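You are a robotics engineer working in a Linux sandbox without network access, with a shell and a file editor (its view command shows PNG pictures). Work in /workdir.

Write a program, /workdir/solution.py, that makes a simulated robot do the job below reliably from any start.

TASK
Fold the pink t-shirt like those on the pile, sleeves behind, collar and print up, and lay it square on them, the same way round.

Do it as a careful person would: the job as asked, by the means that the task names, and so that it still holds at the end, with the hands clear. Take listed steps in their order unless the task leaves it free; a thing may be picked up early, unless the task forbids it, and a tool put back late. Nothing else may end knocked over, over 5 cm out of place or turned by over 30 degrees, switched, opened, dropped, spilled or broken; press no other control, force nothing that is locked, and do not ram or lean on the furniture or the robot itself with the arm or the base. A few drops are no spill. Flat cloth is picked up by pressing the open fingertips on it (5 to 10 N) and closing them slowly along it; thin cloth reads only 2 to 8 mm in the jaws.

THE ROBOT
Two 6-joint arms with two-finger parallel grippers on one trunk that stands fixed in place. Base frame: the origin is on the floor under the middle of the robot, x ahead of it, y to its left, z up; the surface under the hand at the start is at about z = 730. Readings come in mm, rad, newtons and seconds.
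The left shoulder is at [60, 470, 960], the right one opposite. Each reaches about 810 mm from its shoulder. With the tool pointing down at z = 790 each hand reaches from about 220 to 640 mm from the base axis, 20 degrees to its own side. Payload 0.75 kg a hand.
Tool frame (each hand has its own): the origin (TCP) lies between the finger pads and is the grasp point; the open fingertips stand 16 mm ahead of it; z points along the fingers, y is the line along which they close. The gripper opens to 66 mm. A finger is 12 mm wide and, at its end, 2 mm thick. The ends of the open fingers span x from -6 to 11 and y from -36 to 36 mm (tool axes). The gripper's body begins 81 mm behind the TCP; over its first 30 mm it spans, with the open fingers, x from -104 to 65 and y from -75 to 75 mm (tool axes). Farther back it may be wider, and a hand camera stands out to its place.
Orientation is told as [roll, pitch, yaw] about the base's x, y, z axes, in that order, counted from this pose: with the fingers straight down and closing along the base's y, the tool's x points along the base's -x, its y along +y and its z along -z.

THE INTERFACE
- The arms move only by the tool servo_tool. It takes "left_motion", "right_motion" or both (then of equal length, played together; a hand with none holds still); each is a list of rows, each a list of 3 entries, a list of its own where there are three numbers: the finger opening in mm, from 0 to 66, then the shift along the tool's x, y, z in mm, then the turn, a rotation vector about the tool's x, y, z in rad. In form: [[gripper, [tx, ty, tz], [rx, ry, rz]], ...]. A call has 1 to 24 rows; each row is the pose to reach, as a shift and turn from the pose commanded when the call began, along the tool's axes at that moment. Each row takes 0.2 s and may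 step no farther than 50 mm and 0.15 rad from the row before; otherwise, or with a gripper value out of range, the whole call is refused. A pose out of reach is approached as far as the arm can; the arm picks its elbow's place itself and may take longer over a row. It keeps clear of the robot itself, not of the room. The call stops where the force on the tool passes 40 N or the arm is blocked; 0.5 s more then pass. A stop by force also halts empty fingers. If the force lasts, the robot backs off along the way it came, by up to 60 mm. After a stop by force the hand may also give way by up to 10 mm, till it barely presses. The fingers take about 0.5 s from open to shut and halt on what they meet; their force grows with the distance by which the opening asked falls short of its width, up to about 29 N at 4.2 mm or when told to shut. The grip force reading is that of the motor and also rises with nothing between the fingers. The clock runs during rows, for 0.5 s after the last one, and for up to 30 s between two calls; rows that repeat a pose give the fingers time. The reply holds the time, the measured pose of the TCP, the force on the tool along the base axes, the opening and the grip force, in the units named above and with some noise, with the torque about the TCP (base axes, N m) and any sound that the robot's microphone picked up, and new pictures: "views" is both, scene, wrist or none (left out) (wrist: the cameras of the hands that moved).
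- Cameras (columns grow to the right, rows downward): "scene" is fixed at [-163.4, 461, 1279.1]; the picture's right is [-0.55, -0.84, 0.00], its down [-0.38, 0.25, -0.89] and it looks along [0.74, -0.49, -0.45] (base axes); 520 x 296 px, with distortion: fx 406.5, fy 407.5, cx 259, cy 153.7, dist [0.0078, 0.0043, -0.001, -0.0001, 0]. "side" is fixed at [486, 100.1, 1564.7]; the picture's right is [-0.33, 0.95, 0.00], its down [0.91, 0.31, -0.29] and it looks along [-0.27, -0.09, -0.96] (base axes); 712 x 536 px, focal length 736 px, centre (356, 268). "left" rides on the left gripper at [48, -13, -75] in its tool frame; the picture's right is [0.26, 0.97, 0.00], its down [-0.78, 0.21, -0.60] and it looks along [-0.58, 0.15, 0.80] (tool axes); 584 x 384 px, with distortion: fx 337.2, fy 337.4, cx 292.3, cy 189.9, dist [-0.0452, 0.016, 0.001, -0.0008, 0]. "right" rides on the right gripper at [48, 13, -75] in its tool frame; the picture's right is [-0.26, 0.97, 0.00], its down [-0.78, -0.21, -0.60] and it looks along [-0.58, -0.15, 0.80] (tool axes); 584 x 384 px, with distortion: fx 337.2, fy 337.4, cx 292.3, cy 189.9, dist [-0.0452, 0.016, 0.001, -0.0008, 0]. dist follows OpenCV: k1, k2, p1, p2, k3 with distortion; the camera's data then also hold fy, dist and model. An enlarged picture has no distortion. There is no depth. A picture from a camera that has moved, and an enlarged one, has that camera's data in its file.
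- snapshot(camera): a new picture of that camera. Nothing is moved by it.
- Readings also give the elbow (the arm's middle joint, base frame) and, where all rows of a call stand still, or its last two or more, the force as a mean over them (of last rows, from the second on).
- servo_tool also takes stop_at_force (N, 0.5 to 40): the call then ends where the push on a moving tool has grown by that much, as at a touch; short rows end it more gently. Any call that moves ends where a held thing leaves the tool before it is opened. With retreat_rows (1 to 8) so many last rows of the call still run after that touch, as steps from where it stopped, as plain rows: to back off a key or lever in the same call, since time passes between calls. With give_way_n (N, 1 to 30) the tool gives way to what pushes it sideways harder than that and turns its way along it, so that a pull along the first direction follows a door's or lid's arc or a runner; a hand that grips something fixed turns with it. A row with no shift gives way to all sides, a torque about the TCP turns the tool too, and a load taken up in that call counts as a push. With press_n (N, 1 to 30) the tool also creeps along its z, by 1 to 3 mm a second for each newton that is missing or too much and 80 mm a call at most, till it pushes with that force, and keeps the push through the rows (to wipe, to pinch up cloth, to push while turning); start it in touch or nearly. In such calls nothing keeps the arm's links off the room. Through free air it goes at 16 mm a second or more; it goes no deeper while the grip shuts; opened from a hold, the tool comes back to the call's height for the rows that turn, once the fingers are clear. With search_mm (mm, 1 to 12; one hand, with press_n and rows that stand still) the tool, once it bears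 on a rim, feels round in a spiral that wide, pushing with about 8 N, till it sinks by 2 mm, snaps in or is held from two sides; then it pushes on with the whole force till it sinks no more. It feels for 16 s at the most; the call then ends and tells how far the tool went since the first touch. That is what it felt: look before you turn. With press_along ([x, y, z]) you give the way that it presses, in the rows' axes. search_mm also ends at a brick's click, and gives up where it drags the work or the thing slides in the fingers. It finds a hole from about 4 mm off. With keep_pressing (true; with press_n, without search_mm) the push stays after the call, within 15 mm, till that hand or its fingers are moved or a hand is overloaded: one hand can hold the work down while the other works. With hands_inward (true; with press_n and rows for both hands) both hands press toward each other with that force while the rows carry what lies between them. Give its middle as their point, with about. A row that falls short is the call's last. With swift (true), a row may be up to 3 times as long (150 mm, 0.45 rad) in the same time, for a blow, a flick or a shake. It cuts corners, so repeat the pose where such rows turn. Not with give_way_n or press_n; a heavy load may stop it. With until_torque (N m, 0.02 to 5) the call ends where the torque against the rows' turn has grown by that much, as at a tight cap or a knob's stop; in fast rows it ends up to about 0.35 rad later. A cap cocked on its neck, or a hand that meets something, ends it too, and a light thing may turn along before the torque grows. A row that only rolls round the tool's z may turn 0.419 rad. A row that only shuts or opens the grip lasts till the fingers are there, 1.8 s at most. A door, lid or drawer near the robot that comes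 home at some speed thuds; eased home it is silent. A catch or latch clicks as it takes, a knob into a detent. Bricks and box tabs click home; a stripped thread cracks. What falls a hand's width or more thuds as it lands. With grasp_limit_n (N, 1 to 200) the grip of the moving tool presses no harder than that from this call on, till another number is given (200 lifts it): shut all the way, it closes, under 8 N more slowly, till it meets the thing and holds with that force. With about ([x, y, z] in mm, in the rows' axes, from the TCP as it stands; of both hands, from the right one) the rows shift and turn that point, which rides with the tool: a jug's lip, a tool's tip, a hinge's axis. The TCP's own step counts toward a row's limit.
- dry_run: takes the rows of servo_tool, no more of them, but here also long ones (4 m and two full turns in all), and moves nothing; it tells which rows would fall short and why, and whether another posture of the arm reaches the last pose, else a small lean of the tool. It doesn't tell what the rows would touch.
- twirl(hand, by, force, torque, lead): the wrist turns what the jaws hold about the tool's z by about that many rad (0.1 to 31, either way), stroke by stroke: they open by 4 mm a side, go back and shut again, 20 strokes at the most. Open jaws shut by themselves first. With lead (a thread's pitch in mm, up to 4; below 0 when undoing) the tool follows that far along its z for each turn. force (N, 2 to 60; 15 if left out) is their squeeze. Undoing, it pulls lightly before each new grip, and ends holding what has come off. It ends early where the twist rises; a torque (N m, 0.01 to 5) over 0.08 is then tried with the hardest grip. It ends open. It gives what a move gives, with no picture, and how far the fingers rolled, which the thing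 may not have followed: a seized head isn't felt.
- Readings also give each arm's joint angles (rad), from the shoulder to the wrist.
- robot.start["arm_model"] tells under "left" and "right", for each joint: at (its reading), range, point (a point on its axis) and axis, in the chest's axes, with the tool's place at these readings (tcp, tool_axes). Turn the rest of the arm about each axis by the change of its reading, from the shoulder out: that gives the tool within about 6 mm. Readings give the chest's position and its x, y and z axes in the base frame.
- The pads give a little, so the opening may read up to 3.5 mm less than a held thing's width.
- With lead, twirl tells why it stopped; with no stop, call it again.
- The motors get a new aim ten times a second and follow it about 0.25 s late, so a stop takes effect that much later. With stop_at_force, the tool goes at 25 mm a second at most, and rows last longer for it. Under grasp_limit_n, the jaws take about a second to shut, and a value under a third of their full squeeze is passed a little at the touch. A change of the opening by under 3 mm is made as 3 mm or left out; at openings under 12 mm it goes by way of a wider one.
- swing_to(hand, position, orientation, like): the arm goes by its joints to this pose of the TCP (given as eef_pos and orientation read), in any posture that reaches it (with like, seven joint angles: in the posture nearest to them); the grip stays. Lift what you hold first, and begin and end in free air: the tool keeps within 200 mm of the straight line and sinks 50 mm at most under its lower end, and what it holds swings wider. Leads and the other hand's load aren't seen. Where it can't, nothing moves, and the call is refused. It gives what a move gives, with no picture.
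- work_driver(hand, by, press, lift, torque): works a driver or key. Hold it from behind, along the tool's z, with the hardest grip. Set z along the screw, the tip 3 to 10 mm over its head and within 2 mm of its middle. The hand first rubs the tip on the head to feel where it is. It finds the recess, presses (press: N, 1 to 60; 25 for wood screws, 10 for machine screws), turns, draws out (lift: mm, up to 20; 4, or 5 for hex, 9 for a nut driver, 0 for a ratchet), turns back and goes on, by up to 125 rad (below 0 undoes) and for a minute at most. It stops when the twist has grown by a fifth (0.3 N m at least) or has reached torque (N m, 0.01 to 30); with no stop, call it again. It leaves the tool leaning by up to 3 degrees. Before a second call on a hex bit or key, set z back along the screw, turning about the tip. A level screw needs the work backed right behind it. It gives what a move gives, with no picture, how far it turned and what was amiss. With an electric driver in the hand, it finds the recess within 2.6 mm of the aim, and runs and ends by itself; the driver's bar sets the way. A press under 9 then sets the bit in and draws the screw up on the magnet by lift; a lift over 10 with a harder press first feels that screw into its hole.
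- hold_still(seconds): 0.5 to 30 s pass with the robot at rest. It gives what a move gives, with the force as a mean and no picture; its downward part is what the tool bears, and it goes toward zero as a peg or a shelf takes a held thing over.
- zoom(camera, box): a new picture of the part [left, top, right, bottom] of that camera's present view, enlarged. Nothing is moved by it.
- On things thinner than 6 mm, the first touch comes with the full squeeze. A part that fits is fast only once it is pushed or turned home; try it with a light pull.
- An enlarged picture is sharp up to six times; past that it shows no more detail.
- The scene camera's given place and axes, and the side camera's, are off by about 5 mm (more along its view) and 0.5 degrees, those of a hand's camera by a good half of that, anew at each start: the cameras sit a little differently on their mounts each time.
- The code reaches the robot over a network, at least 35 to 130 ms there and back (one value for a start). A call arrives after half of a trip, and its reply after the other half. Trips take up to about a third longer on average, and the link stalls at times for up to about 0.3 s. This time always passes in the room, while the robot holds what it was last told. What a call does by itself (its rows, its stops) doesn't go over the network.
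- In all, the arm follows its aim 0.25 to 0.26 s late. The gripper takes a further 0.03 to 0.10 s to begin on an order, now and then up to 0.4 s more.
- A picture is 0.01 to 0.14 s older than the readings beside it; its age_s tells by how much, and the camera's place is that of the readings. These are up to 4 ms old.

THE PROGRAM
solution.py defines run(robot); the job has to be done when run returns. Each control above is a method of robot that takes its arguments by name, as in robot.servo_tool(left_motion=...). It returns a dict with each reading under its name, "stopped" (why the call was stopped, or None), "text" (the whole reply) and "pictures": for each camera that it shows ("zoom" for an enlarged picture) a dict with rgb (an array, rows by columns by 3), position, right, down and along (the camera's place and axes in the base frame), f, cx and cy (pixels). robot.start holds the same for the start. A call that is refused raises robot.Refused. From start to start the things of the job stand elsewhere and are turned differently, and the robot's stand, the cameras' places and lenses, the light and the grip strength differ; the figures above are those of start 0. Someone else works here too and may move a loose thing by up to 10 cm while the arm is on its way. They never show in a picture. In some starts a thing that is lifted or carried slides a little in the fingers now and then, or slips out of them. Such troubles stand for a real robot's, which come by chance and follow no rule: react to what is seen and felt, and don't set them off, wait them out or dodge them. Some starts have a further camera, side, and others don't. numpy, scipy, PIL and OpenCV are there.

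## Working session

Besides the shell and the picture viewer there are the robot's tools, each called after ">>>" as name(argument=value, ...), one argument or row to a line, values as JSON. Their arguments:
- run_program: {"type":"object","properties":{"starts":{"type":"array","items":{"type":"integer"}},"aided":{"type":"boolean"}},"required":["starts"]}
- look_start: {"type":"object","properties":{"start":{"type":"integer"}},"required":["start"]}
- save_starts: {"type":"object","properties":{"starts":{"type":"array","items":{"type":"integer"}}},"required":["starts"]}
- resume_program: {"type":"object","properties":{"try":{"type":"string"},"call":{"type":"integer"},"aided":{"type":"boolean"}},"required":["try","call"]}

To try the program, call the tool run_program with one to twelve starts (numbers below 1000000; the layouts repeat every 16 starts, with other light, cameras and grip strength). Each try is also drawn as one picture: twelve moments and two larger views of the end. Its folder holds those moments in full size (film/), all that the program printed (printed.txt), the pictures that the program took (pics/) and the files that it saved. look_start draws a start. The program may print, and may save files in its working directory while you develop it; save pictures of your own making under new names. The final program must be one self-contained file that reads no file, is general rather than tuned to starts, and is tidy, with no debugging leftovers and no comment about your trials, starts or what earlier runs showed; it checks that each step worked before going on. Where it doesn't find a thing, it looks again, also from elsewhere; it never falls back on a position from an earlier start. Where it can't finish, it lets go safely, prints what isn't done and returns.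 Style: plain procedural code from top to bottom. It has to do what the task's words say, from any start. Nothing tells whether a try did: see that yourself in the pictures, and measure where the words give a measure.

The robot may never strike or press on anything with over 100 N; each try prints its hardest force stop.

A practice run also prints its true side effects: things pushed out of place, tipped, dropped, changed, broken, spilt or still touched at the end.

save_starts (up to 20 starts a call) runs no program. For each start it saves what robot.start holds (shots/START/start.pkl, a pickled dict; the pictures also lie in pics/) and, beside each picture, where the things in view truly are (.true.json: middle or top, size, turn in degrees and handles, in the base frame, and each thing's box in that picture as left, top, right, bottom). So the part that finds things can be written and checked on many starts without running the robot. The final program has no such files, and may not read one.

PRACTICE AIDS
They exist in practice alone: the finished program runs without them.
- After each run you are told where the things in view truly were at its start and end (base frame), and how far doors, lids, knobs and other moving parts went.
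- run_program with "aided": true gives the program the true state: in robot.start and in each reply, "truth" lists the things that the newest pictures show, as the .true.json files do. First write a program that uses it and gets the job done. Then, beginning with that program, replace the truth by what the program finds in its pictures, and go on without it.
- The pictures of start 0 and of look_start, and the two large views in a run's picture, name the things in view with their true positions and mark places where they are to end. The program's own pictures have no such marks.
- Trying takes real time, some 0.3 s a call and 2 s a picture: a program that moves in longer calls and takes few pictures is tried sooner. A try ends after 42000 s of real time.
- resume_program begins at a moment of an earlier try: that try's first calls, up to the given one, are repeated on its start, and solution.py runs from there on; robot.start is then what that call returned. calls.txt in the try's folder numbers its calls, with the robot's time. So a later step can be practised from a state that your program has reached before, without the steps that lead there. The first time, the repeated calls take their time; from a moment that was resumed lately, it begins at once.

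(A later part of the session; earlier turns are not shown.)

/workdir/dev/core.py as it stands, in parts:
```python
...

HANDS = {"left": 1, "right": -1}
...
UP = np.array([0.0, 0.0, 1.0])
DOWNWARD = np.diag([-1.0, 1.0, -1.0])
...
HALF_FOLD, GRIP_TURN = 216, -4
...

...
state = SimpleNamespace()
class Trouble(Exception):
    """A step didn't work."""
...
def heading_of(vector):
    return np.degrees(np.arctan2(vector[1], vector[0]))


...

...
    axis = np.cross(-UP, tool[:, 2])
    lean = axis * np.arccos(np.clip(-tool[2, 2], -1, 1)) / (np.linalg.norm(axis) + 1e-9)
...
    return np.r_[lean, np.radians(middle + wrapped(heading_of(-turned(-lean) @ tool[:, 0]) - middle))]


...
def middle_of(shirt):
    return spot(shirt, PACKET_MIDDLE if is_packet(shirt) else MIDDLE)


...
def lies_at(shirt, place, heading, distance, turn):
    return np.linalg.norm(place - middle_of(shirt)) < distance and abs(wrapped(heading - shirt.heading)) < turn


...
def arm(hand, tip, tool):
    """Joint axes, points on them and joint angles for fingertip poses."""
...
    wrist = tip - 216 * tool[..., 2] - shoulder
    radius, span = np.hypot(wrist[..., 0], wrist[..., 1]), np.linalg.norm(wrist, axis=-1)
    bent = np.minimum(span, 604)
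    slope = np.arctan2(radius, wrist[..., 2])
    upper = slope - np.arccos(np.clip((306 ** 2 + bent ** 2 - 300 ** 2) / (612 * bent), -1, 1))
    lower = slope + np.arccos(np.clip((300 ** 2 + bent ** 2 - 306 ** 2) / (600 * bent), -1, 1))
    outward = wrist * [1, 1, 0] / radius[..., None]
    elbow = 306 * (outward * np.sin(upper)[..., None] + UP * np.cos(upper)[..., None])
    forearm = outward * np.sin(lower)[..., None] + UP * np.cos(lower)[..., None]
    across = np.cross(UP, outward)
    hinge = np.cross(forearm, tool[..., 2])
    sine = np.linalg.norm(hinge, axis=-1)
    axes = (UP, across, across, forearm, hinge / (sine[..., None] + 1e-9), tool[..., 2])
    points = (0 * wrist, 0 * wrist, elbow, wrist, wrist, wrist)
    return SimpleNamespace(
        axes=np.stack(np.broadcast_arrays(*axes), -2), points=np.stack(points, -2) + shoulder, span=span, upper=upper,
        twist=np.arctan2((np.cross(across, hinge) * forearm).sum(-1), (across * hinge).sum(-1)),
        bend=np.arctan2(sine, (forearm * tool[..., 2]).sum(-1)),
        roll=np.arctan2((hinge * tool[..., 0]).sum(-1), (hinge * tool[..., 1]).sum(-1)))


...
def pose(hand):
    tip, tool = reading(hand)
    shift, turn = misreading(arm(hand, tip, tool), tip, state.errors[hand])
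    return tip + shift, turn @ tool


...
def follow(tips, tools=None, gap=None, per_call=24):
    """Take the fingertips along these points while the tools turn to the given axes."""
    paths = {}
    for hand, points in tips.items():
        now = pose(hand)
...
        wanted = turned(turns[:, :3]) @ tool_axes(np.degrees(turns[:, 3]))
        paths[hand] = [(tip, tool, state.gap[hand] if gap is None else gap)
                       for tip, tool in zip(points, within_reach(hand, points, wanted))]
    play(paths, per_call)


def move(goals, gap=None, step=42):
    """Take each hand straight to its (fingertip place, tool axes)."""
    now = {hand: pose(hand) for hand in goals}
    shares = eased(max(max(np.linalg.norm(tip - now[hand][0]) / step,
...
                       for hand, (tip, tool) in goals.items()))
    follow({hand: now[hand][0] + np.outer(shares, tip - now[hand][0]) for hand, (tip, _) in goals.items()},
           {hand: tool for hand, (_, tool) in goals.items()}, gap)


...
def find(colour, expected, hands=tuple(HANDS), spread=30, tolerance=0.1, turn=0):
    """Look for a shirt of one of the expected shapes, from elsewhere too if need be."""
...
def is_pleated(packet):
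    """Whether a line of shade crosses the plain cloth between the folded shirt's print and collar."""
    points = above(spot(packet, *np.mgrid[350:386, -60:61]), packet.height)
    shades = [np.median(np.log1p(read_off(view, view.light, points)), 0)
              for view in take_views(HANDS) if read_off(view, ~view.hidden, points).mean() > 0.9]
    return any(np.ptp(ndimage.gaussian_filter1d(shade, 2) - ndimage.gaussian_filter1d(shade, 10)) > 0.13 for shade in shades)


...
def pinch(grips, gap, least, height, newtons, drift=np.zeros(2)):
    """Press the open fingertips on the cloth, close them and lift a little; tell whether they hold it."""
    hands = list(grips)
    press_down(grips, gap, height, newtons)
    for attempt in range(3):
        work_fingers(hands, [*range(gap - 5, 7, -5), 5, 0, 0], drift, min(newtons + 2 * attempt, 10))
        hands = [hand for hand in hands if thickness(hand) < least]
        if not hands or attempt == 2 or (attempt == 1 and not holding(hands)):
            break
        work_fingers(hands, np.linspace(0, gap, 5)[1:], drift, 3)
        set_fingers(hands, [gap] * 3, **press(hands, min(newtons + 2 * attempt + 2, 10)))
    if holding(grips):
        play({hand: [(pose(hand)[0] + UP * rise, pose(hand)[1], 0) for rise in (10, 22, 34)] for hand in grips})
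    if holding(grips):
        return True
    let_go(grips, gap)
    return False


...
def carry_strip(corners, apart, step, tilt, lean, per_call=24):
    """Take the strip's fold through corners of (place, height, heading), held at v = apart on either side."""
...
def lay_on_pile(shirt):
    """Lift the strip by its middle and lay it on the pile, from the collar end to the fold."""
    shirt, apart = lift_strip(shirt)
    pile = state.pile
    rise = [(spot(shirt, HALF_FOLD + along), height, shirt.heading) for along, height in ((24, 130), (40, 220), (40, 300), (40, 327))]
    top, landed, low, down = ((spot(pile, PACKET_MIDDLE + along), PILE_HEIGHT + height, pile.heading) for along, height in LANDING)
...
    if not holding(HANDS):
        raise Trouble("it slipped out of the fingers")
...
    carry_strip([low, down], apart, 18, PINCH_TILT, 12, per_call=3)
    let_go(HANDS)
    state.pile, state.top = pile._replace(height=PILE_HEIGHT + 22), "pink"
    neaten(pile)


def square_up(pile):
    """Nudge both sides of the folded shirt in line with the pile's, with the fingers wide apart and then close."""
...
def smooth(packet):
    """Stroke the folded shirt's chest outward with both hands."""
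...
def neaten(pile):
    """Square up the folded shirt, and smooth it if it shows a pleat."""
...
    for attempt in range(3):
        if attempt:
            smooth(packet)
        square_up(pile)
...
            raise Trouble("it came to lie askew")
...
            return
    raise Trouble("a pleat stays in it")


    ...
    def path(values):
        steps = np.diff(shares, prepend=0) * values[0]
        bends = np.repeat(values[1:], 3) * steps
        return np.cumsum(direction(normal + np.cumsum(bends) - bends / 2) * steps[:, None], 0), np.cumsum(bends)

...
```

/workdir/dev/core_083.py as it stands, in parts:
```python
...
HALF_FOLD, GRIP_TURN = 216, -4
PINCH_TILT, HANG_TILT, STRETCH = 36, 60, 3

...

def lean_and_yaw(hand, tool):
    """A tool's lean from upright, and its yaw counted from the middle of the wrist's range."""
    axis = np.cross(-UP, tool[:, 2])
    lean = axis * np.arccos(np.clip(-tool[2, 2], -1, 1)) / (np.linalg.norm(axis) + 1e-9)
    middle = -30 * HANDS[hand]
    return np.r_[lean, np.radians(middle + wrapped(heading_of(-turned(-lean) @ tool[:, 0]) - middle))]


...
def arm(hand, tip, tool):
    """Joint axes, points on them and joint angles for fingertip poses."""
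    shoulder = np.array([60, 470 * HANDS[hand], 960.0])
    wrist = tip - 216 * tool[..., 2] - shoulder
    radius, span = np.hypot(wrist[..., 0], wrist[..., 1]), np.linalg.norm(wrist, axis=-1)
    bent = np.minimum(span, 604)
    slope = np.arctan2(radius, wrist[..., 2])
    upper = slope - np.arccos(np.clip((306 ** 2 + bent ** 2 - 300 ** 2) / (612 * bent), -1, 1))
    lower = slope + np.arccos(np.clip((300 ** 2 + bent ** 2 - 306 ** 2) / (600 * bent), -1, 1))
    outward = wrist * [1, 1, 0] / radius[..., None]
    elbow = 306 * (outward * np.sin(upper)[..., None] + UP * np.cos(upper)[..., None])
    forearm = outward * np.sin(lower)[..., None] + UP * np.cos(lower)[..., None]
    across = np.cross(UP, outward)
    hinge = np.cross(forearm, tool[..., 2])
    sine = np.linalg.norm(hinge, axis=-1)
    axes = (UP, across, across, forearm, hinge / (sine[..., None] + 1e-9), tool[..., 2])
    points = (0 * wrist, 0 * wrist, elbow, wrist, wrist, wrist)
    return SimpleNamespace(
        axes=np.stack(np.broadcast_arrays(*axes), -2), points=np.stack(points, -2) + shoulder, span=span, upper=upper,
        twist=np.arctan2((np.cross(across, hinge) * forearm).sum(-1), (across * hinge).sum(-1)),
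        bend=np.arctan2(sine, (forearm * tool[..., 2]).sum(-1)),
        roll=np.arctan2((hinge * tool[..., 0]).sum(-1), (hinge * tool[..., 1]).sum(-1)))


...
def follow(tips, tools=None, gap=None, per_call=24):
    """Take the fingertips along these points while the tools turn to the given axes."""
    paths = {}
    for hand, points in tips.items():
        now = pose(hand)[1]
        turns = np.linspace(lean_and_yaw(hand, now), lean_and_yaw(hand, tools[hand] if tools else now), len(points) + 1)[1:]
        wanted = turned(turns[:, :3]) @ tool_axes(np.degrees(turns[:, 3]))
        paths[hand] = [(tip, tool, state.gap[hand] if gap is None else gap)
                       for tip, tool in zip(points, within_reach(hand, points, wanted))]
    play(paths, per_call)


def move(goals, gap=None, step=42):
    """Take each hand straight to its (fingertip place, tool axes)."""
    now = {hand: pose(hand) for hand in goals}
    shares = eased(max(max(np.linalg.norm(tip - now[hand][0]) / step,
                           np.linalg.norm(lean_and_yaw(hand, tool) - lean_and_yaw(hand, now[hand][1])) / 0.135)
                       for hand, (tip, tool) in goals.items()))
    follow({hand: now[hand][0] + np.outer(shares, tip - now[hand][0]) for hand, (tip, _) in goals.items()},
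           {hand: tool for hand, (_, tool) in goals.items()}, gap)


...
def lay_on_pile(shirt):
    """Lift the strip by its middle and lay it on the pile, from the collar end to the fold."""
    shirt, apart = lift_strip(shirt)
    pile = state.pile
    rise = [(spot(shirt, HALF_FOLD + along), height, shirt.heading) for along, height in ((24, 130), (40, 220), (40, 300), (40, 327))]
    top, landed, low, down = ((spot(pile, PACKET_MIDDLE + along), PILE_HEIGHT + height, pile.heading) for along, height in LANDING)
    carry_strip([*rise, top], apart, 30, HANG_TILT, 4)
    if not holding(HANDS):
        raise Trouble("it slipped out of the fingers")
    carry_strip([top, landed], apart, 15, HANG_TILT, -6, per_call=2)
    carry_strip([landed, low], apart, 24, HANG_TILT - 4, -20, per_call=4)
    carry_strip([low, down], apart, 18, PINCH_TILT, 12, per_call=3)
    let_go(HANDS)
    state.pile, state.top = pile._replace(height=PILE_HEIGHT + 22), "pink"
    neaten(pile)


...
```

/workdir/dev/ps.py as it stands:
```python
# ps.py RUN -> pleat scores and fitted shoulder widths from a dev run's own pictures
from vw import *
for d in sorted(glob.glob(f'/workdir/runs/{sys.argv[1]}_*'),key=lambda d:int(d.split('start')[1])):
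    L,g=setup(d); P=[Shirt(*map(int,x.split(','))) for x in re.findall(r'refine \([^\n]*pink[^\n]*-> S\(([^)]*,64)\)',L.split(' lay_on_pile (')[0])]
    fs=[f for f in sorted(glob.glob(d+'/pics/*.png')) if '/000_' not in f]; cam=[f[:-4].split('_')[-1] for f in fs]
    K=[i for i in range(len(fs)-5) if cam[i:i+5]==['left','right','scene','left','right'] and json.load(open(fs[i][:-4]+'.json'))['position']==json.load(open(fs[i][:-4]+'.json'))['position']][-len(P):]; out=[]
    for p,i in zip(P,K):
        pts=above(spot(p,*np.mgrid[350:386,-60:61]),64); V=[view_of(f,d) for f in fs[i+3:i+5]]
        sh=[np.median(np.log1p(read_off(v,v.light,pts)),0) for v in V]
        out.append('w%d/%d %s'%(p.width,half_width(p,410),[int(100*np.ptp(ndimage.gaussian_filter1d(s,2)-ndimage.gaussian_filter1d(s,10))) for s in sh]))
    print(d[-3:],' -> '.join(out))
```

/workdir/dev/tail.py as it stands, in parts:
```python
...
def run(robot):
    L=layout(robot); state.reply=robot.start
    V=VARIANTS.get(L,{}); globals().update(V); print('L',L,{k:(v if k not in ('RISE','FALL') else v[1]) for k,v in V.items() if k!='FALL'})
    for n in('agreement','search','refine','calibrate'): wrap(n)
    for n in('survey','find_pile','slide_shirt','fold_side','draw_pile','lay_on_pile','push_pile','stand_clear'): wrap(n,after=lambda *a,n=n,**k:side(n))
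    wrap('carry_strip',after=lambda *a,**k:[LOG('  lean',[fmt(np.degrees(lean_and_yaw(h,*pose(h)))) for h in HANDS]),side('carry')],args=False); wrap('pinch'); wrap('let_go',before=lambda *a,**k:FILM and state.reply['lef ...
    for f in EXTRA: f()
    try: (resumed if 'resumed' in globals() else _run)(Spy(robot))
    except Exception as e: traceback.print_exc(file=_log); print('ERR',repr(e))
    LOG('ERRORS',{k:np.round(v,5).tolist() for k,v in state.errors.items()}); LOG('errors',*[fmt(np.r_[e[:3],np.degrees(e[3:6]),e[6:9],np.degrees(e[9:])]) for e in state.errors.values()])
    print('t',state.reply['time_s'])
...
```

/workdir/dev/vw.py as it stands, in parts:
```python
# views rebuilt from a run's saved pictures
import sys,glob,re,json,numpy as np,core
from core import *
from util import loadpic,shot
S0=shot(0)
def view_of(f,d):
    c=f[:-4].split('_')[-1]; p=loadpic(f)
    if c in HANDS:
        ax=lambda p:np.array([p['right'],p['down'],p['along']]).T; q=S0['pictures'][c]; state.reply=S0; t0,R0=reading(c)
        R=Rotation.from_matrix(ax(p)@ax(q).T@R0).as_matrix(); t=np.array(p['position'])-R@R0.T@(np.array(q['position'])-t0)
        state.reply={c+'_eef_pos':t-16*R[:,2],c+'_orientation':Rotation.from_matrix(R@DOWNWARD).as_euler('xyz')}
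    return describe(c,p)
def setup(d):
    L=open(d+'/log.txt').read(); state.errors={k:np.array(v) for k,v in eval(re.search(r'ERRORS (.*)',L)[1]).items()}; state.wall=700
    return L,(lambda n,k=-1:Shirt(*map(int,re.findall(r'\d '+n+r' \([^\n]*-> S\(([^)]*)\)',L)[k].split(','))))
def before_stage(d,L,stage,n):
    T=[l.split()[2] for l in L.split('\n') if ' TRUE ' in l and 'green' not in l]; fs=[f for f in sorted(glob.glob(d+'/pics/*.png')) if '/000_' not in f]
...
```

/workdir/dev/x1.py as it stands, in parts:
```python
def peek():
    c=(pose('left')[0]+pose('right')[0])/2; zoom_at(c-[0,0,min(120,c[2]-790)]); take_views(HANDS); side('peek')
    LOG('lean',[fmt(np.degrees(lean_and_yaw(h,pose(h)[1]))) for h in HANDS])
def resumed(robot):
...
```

```bash
cd /workdir/dev; cp core_083.py core.py; python3 - <<'E'
s=open('core.py').read()
def rep(a,b):
    global s
    assert s.count(a)==1,(a,s.count(a)); s=s.replace(a,b)
rep("PINCH_TILT, HANG_TILT, STRETCH = 36, 60, 3","PINCH_TILT, HANG_TILT, LANDING_TILT, STRETCH = 36, 54, 49, 3")
rep("carry_strip([*rise, top], apart, 30, HANG_TILT, 4)","carry_strip([*rise, top], apart, 30, HANG_TILT, 8)")
rep("carry_strip([top, landed], apart, 15, HANG_TILT, -6, per_call=2)","carry_strip([top, landed], apart, 15, HANG_TILT, 10, per_call=2)")
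rep("carry_strip([landed, low], apart, 24, HANG_TILT - 4, -20, per_call=4)","carry_strip([landed, low], apart, 24, LANDING_TILT, 12, per_call=4)")
rep('''def lean_and_yaw(hand, tool):
    """A tool's lean from upright, and its yaw counted from the middle of the wrist's range."""''','''def lean_and_yaw(hand, tip, tool):
    """A tool's lean from upright, and its yaw within half a turn of the middle of the wrist's range."""''')
rep("middle = -30 * HANDS[hand]","middle = heading_of(tip - SHOULDERS[hand])")
rep('''HANDS = {"left": 1, "right": -1}
''','''HANDS = {"left": 1, "right": -1}
SHOULDERS = {hand: np.array([60, 470 * side, 960.0]) for hand, side in HANDS.items()}
''')
rep("    shoulder = np.array([60, 470 * HANDS[hand], 960.0])\n","    shoulder = SHOULDERS[hand]\n")
rep('''        now = pose(hand)[1]
        turns = np.linspace(lean_and_yaw(hand, now), lean_and_yaw(hand, tools[hand] if tools else now), len(points) + 1)[1:]
''','''        now = pose(hand)
        end = lean_and_yaw(hand, points[-1], tools[hand] if tools else now[1])
        turns = np.linspace(lean_and_yaw(hand, *now), end, len(points) + 1)[1:]
''')
rep("np.linalg.norm(lean_and_yaw(hand, tool) - lean_and_yaw(hand, now[hand][1])) / 0.135)","np.linalg.norm(lean_and_yaw(hand, tip, tool) - lean_and_yaw(hand, *now[hand])) / 0.135)")
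rep('''    for attempt in range(3):
        if attempt:
            smooth(state.pile)
        square_up(pile)
        state.pile = find("pink", [state.pile], tolerance=0.25)
        if not lies_at(state.pile, middle_of(pile), pile.heading, 25, 15):
            raise Trouble("it came to lie askew")
        if not is_pleated(state.pile):
            return
''','''    packet = state.pile
    for attempt in range(3):
        if attempt:
            smooth(packet)
        square_up(pile)
        packet = find("pink", [packet], tolerance=0.25)
        if not lies_at(packet, middle_of(pile), pile.heading, 25, 15):
            state.pile = packet
            raise Trouble("it came to lie askew")
        if not is_pleated(packet):
            return
''')
open('core.py','w').write(s)
t=open('tail.py').read()
t=t.replace("lean_and_yaw(h,pose(h)[1])","lean_and_yaw(h,*pose(h))"); open('tail.py','w').write(t)
E
grep -n "lean_and_yaw" core.py *.py | grep -v "^core_" | cut -c1-140 | sort -u | head -20; cat v5.py; cp core.py core_084.py; cat core.py tail.py v5.py > ../solution.py; python3 -c "import sys; sys.path.insert(0,'/workdir'); import core"
```

```text
core.py:115:def lean_and_yaw(hand, tip, tool):
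core.py:309:        end = lean_and_yaw(hand, points[-1], tools[hand] if tools else now[1])
core.py:310:        turns = np.linspace(lean_and_yaw(hand, *now), end, len(points) + 1)[1:]
core.py:321:                           np.linalg.norm(lean_and_yaw(hand, tip, tool) - lean_and_yaw(hand, *now[hand])) / 0.135)
fk.py:48:        q=PUSH(p,*a); pushes.append((middle_of(q).round().astype(int).tolist(),int(q.heading),int(np.degrees(np.arccos(-pose('right
tail.py:49:    wrap('carry_strip',after=lambda *a,**k:[LOG('  lean',[fmt(np.degrees(lean_and_yaw(h,*pose(h)))) for h in HANDS]),side('carry'
x1.py:3:    LOG('lean',[fmt(np.degrees(lean_and_yaw(h,pose(h)[1]))) for h in HANDS])
x3.py:8:            if 'pink' in t['name']: print(tag,*[fmt(E@(np.array(p)-c)) for p in t['own_corners']+[t['neck']]],'d%.0f'%np.linalg.norm
VARIANTS={}; FILM=False
```

>>> run_program(
  starts=[130,131,141,145,148,165,161,135,139,159,137,147],
  aided=true,
)

```text
start 130: the program ran to its end; ended at 183 s after 168 calls; force stops 0; side effects: none; picture: runs/084_start130/film.png
truly, at the start (base frame, mm): stencilled pink t-shirt middle [446.0, -35.0, 732.0], its own corners (two of the hem, then the upper outer ends) [[213.0, 130.0, 732.0], [216.0, -203.0, 732.0], [563.0, -286.0, 733.0], [559.0, 218.0, 733.0]], the middle of its top edge [649.0, -33.0, 732.0], 100% lying open; folded green t-shirt middle [422.0, -545.0, 761.0], turned -60.0 degrees; folded yellow t-shirt middle [428.0, -540.0, 740.0], turned -62.0 degrees
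truly, at the end (base frame, mm): stencilled pink t-shirt middle [410.0, -540.0, 787.0], its own corners (two of the hem, then the upper outer ends) [[465.0, -471.0, 779.0], [491.0, -551.0, 776.0], [451.0, -481.0, 786.0], [466.0, -528.0, 781.0]], the middle of its top edge [512.0, -478.0, 773.0], 28% lying open; folded green t-shirt middle [428.0, -532.0, 761.0], turned -61.0 degrees; folded yellow t-shirt middle [435.0, -526.0, 740.0], turned -64.0 degrees
L 2 {}
t 182.9

start 131: the program ran to its end; ended at 187 s after 169 calls; force stops 0; side effects: none; picture: runs/084_start131/film.png
truly, at the start (base frame, mm): stencilled pink t-shirt middle [424.0, 12.0, 732.0], its own corners (two of the hem, then the upper outer ends) [[192.0, 177.0, 732.0], [193.0, -156.0, 732.0], [540.0, -240.0, 733.0], [537.0, 265.0, 733.0]], the middle of its top edge [627.0, 13.0, 732.0], 100% lying open; folded green t-shirt middle [439.0, -446.0, 761.0], turned -109.0 degrees; folded yellow t-shirt middle [449.0, -443.0, 740.0], turned -112.0 degrees
truly, at the end (base frame, mm): stencilled pink t-shirt middle [420.0, -435.0, 788.0], its own corners (two of the hem, then the upper outer ends) [[513.0, -445.0, 776.0], [476.0, -499.0, 778.0], [492.0, -421.0, 796.0], [436.0, -475.0, 781.0]], the middle of its top edge [535.0, -465.0, 783.0], 27% lying open; folded green t-shirt middle [441.0, -444.0, 761.0], turned -108.0 degrees; folded yellow t-shirt middle [451.0, -442.0, 740.0], turned -110.0 degrees
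L 3 {}
t 187.1

start 141: the program ran to its end; ended at 198 s after 184 calls; force stops 0; side effects: none; picture: runs/084_start141/film.png
truly, at the start (base frame, mm): stencilled pink t-shirt middle [499.0, -105.0, 732.0], its own corners (two of the hem, then the upper outer ends) [[305.0, 103.0, 732.0], [239.0, -223.0, 732.0], [562.0, -375.0, 733.0], [661.0, 120.0, 733.0]], the middle of its top edge [698.0, -145.0, 732.0], 100% lying open; folded green t-shirt middle [474.0, -528.0, 761.0], turned -60.0 degrees; folded yellow t-shirt middle [480.0, -524.0, 740.0], turned -63.0 degrees
truly, at the end (base frame, mm): stencilled pink t-shirt middle [473.0, -522.0, 787.0], its own corners (two of the hem, then the upper outer ends) [[531.0, -445.0, 781.0], [547.0, -499.0, 776.0], [494.0, -451.0, 788.0], [520.0, -526.0, 795.0]], the middle of its top edge [563.0, -475.0, 773.0], 27% lying open; folded green t-shirt middle [489.0, -519.0, 761.0], turned -60.0 degrees; folded yellow t-shirt middle [495.0, -514.0, 740.0], turned -63.0 degrees
L 13 {}
t 198.1

start 145: the program ran to its end; ended at 184 s after 166 calls; force stops 0; side effects: none; picture: runs/084_start145/film.png
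truly, at the start (base frame, mm): stencilled pink t-shirt middle [463.0, 142.0, 732.0], its own corners (two of the hem, then the upper outer ends) [[226.0, 301.0, 732.0], [237.0, -32.0, 732.0], [586.0, -106.0, 733.0], [569.0, 398.0, 733.0]], the middle of its top edge [666.0, 149.0, 732.0], 100% lying open; folded green t-shirt middle [475.0, -313.0, 761.0], turned -61.0 degrees; folded yellow t-shirt middle [481.0, -309.0, 740.0], turned -64.0 degrees
truly, at the end (base frame, mm): stencilled pink t-shirt middle [462.0, -308.0, 785.0], its own corners (two of the hem, then the upper outer ends) [[508.0, -221.0, 774.0], [545.0, -300.0, 781.0], [504.0, -250.0, 791.0], [512.0, -297.0, 788.0]], the middle of its top edge [557.0, -261.0, 775.0], 28% lying open; folded green t-shirt middle [474.0, -308.0, 761.0], turned -60.0 degrees; folded yellow t-shirt middle [480.0, -300.0, 740.0], turned -61.0 degrees; shut orange tin middle [358.0, -608.0, 740.0], turned -110.0 degrees; shut green tin middle [407.0, -675.0, 740.0], turned -85.0 degrees; shut purple tin middle [300.0, -670.0, 740.0], turned -78.0 degrees
L 1 {}
t 183.9

start 148: the program ran to its end; ended at 201 s after 166 calls; force stops 0; side effects: none; picture: runs/084_start148/film.png
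truly, at the start (base frame, mm): stencilled pink t-shirt middle [428.0, 103.0, 732.0], its own corners (two of the hem, then the upper outer ends) [[196.0, 269.0, 732.0], [197.0, -64.0, 732.0], [544.0, -149.0, 733.0], [542.0, 356.0, 733.0]], the middle of its top edge [631.0, 104.0, 732.0], 100% lying open; folded green t-shirt middle [378.0, -385.0, 761.0], turned -91.0 degrees; folded yellow t-shirt middle [388.0, -383.0, 740.0], turned -93.0 degrees
truly, at the end (base frame, mm): stencilled pink t-shirt middle [374.0, -385.0, 788.0], its own corners (two of the hem, then the upper outer ends) [[454.0, -354.0, 779.0], [458.0, -417.0, 776.0], [425.0, -339.0, 798.0], [414.0, -380.0, 777.0]], the middle of its top edge [481.0, -404.0, 776.0], 28% lying open; folded green t-shirt middle [391.0, -390.0, 761.0], turned -93.0 degrees; folded yellow t-shirt middle [399.0, -390.0, 740.0], turned -97.0 degrees; shut orange tin middle [308.0, -658.0, 740.0], turned -110.0 degrees
L 4 {}
t 201.0

start 165: the program ran to its end; ended at 199 s after 182 calls; force stops 0; side effects: none; picture: runs/084_start165/film.png
truly, at the start (base frame, mm): stencilled pink t-shirt middle [497.0, -88.0, 732.0], its own corners (two of the hem, then the upper outer ends) [[298.0, 116.0, 732.0], [240.0, -212.0, 732.0], [567.0, -356.0, 733.0], [653.0, 141.0, 733.0]], the middle of its top edge [697.0, -123.0, 732.0], 100% lying open; folded green t-shirt middle [502.0, -547.0, 761.0], turned -69.0 degrees; folded yellow t-shirt middle [511.0, -538.0, 740.0], turned -72.0 degrees
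truly, at the end (base frame, mm): stencilled pink t-shirt middle [505.0, -541.0, 788.0], its own corners (two of the hem, then the upper outer ends) [[584.0, -501.0, 775.0], [588.0, -535.0, 779.0], [554.0, -472.0, 798.0], [569.0, -559.0, 789.0]], the middle of its top edge [604.0, -509.0, 773.0], 25% lying open; folded green t-shirt middle [515.0, -536.0, 761.0], turned -71.0 degrees; folded yellow t-shirt middle [522.0, -527.0, 740.0], turned -72.0 degrees
L 5 {}
t 198.5

start 161: the program ran to its end; ended at 181 s after 167 calls; force stops 0; side effects: none; picture: runs/084_start161/film.png
truly, at the start (base frame, mm): stencilled pink t-shirt middle [463.0, 142.0, 732.0], its own corners (two of the hem, then the upper outer ends) [[226.0, 301.0, 732.0], [237.0, -32.0, 732.0], [586.0, -106.0, 733.0], [569.0, 398.0, 733.0]], the middle of its top edge [666.0, 149.0, 732.0], 100% lying open; folded green t-shirt middle [475.0, -313.0, 761.0], turned -61.0 degrees; folded yellow t-shirt middle [481.0, -309.0, 740.0], turned -64.0 degrees
truly, at the end (base frame, mm): stencilled pink t-shirt middle [465.0, -317.0, 788.0], its own corners (two of the hem, then the upper outer ends) [[503.0, -251.0, 773.0], [533.0, -323.0, 789.0], [481.0, -258.0, 796.0], [513.0, -306.0, 772.0]], the middle of its top edge [573.0, -267.0, 773.0], 28% lying open; folded green t-shirt middle [479.0, -316.0, 761.0], turned -59.0 degrees; folded yellow t-shirt middle [485.0, -311.0, 740.0], turned -62.0 degrees; shut orange tin middle [358.0, -608.0, 740.0], turned -110.0 degrees; shut green tin middle [407.0, -675.0, 740.0], turned -85.0 degrees; shut purple tin middle [300.0, -670.0, 740.0], turned -78.0 degrees
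L 1 {}
t 181.1

start 135: the program ran to its end; ended at 176 s after 161 calls; force stops 0; side effects: none; picture: runs/084_start135/film.png
truly, at the start (base frame, mm): stencilled pink t-shirt middle [463.0, 129.0, 732.0], its own corners (two of the hem, then the upper outer ends) [[204.0, 248.0, 732.0], [268.0, -79.0, 732.0], [624.0, -96.0, 732.0], [527.0, 399.0, 733.0]], the middle of its top edge [662.0, 169.0, 732.0], 100% lying open; folded green t-shirt middle [440.0, -347.0, 761.0], turned -86.0 degrees; folded yellow t-shirt middle [452.0, -340.0, 740.0], turned -89.0 degrees
truly, at the end (base frame, mm): stencilled pink t-shirt middle [420.0, -325.0, 789.0], its own corners (two of the hem, then the upper outer ends) [[495.0, -283.0, 773.0], [481.0, -326.0, 781.0], [460.0, -284.0, 792.0], [453.0, -359.0, 783.0]], the middle of its top edge [531.0, -331.0, 773.0], 25% lying open; folded green t-shirt middle [439.0, -322.0, 761.0], turned -86.0 degrees; folded yellow t-shirt middle [450.0, -316.0, 740.0], turned -88.0 degrees; shut orange tin middle [308.0, -608.0, 740.0], turned -110.0 degrees; shut green tin middle [357.0, -675.0, 740.0], turned -85.0 degrees; shut purple tin middle [250.0, -670.0, 740.0], turned -78.0 degrees
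L 7 {}
t 175.5

start 139: the program ran to its end; ended at 207 s after 186 calls; force stops 0; side effects: none; picture: runs/084_start139/film.png
truly, at the start (base frame, mm): stencilled pink t-shirt middle [464.0, -64.0, 732.0], its own corners (two of the hem, then the upper outer ends) [[233.0, 103.0, 732.0], [232.0, -230.0, 732.0], [579.0, -316.0, 733.0], [579.0, 188.0, 733.0]], the middle of its top edge [667.0, -64.0, 732.0], 100% lying open; folded green t-shirt middle [453.0, -517.0, 761.0], turned -89.0 degrees; folded yellow t-shirt middle [463.0, -514.0, 740.0], turned -92.0 degrees
truly, at the end (base frame, mm): stencilled pink t-shirt middle [437.0, -501.0, 787.0], its own corners (two of the hem, then the upper outer ends) [[542.0, -451.0, 777.0], [512.0, -563.0, 776.0], [491.0, -445.0, 798.0], [472.0, -532.0, 777.0]], the middle of its top edge [551.0, -508.0, 773.0], 26% lying open; folded green t-shirt middle [452.0, -506.0, 761.0], turned -90.0 degrees; folded yellow t-shirt middle [463.0, -504.0, 740.0], turned -92.0 degrees
L 11 {}
t 206.8

start 159: the program ran to its end; ended at 185 s after 170 calls; force stops 0; side effects: none; picture: runs/084_start159/film.png
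truly, at the start (base frame, mm): stencilled pink t-shirt middle [453.0, 50.0, 732.0], its own corners (two of the hem, then the upper outer ends) [[213.0, 203.0, 732.0], [231.0, -130.0, 732.0], [582.0, -196.0, 733.0], [553.0, 308.0, 733.0]], the middle of its top edge [656.0, 61.0, 732.0], 100% lying open; folded green t-shirt middle [434.0, -475.0, 761.0], turned -78.0 degrees; folded yellow t-shirt middle [444.0, -463.0, 740.0], turned -81.0 degrees
truly, at the end (base frame, mm): stencilled pink t-shirt middle [429.0, -468.0, 787.0], its own corners (two of the hem, then the upper outer ends) [[503.0, -432.0, 775.0], [500.0, -483.0, 775.0], [483.0, -421.0, 793.0], [470.0, -500.0, 784.0]], the middle of its top edge [543.0, -435.0, 778.0], 27% lying open; folded green t-shirt middle [445.0, -472.0, 761.0], turned -80.0 degrees; folded yellow t-shirt middle [458.0, -457.0, 740.0], turned -81.0 degrees; shut orange tin middle [308.0, -708.0, 740.0], turned -110.0 degrees
L 15 {}
t 185.2

start 137: the program ran to its end; ended at 185 s after 166 calls; force stops 0; side effects: none; picture: runs/084_start137/film.png
truly, at the start (base frame, mm): stencilled pink t-shirt middle [440.0, 121.0, 732.0], its own corners (two of the hem, then the upper outer ends) [[242.0, 326.0, 732.0], [183.0, -2.0, 732.0], [508.0, -148.0, 733.0], [598.0, 349.0, 733.0]], the middle of its top edge [640.0, 85.0, 732.0], 100% lying open; folded green t-shirt middle [495.0, -423.0, 761.0], turned -115.0 degrees
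truly, at the end (base frame, mm): stencilled pink t-shirt middle [475.0, -410.0, 785.0], its own corners (two of the hem, then the upper outer ends) [[549.0, -367.0, 777.0], [538.0, -481.0, 777.0], [547.0, -392.0, 785.0], [525.0, -442.0, 777.0]], the middle of its top edge [597.0, -438.0, 773.0], 31% lying open; folded green t-shirt middle [487.0, -415.0, 761.0], turned -99.0 degrees; folded yellow t-shirt middle [495.0, -414.0, 740.0], turned -103.0 degrees; shut orange tin middle [308.0, -658.0, 740.0], turned -110.0 degrees
L 9 {}
t 184.9

start 147: the program ran to its end; ended at 191 s after 164 calls; force stops 0; side effects: none; picture: runs/084_start147/film.png
truly, at the start (base frame, mm): stencilled pink t-shirt middle [424.0, 12.0, 732.0], its own corners (two of the hem, then the upper outer ends) [[192.0, 177.0, 732.0], [194.0, -156.0, 732.0], [540.0, -239.0, 733.0], [537.0, 265.0, 733.0]], the middle of its top edge [627.0, 13.0, 732.0], 100% lying open; folded green t-shirt middle [439.0, -445.0, 761.0], turned -109.0 degrees; folded yellow t-shirt middle [449.0, -443.0, 740.0], turned -112.0 degrees
truly, at the end (base frame, mm): stencilled pink t-shirt middle [423.0, -432.0, 787.0], its own corners (two of the hem, then the upper outer ends) [[509.0, -412.0, 773.0], [486.0, -510.0, 776.0], [478.0, -393.0, 793.0], [446.0, -460.0, 776.0]], the middle of its top edge [544.0, -453.0, 773.0], 27% lying open; folded green t-shirt middle [437.0, -439.0, 761.0], turned -104.0 degrees; folded yellow t-shirt middle [448.0, -441.0, 740.0], turned -107.0 degrees
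L 3 {}
t 190.5
```

```bash
cd /workdir/dev; cp core_075.py ../solution.py; rm -f a.png; python3 me.py 084 stand_clear:0; python3 ps.py 084 2>&1 | tail -14 | cut -c1-150; python3 me.py 084 stand_clear:0 >/dev/null
```

```text
084_130  size 200x229 w 174/187/200 edges L +4 R +6 N +4 F -4 out  8, 4 fill 0.87 neck 100,  7 h44 
084_131  size 186x224 w 172/180/185 edges L +2 R -6 N+14 F-20 out  3, 1 fill 0.90 neck  96,  7 h42 
084_135  size 184x220 w 171/176/182 edges L -6 R +0 N +6 F-16 out  4, 3 fill 0.88 neck  89,-17 h43 
084_137  size 209x237 w 174/195/209 edges L +6 R+14 N -4 F+12 out  5,10 fill 0.87 neck 111, -6 h38 
084_139  size 199x233 w 169/178/197 edges L +2 R +8 N +4 F +0 out  6,13 fill 0.83 neck  97, -3 h43 
084_141  size 194x227 w 173/183/186 edges L +2 R +2 N -6 F +4 out  4, 8 fill 0.86 neck  86,  2 h39 
084_145  size 209x222 w 181/196/209 edges L+20 R -0 N -0 F -6 out 10, 4 fill 0.86 neck  96, -1 h36 
084_147  size 191x233 w 176/177/187 edges L-10 R+12 N +2 F +2 out  5, 8 fill 0.87 neck 107, 11 h42 
084_148  size 200x231 w 179/188/198 edges L +6 R +6 N+10 F -8 out  8, 4 fill 0.87 neck  90, -9 h36 CUT 
084_159  size 186x231 w 176/176/183 edges L+10 R-12 N +4 F -2 out  6, 4 fill 0.87 neck 104, 18 h41 
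084_161  size 192x248 w 170/182/188 edges L -6 R +8 N +6 F+12 out  4, 7 fill 0.86 neck 107, -7 h42 
084_165  size 191x219 w 155/170/187 edges L -4 R +6 N-10 F -0 out 11,11 fill 0.84 neck  93, -4 h41 
130 w87/100 [1, 0]
131 w83/96 [7, 6]
135 w81/86 [4, 3]
137 w91/104 [1, 2]
139 w84/99 [2, 3]
141 w90/89 [2, 4]
145 w85/107 [2, 1]
147 w85/94 [5, 4]
148 w86/99 [2, 3]
159 w89/93 [2, 4]
161 w88/93 [2, 5]
165 w74/97 [2, 2]
```

View /workdir/dev/a.png

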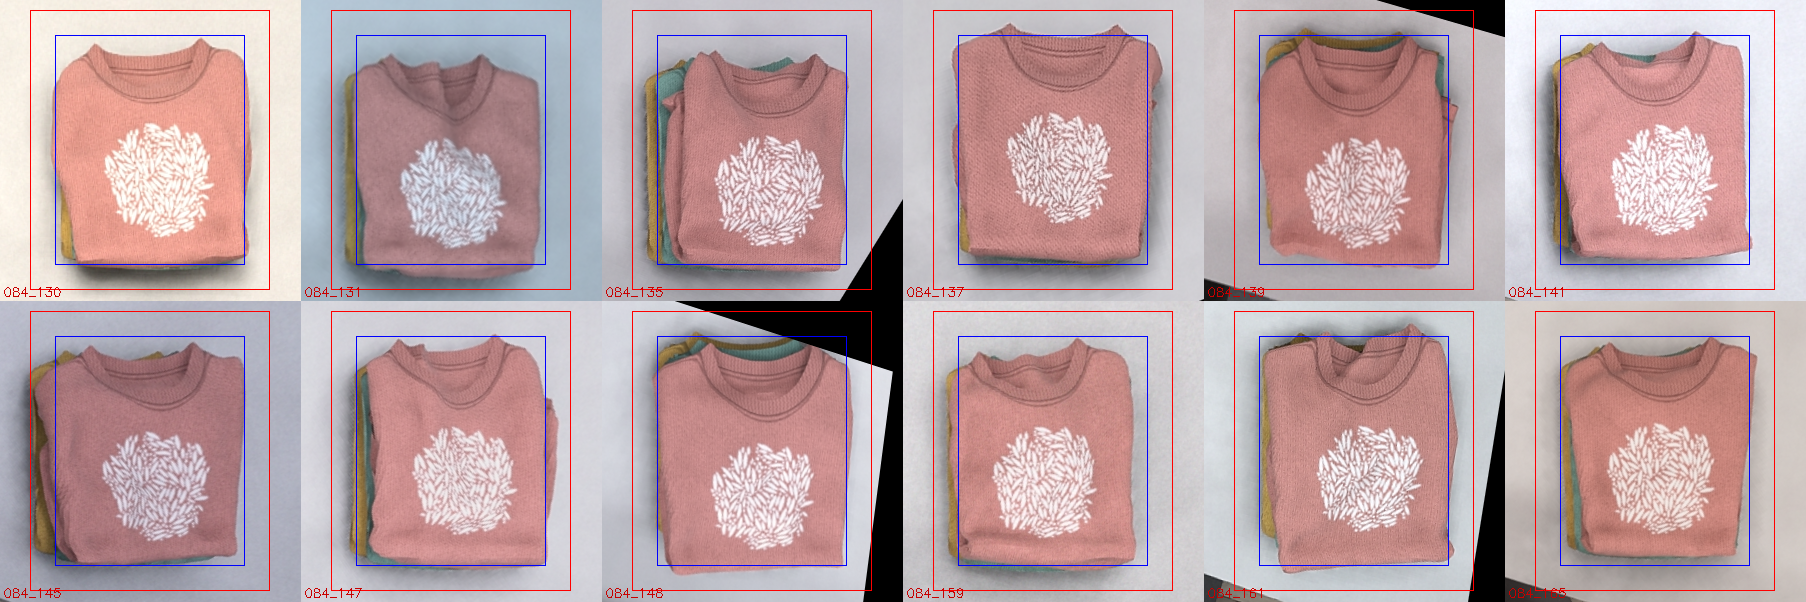

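```bash
cd /workdir/dev; cp core_084.py ../solution.py; grep -n "DEV\|LOG\|truth" ../solution.py; python3 -m pyflakes ../solution.py 2>&1 | head
```

```text
python3.13: No module named pyflakes
```

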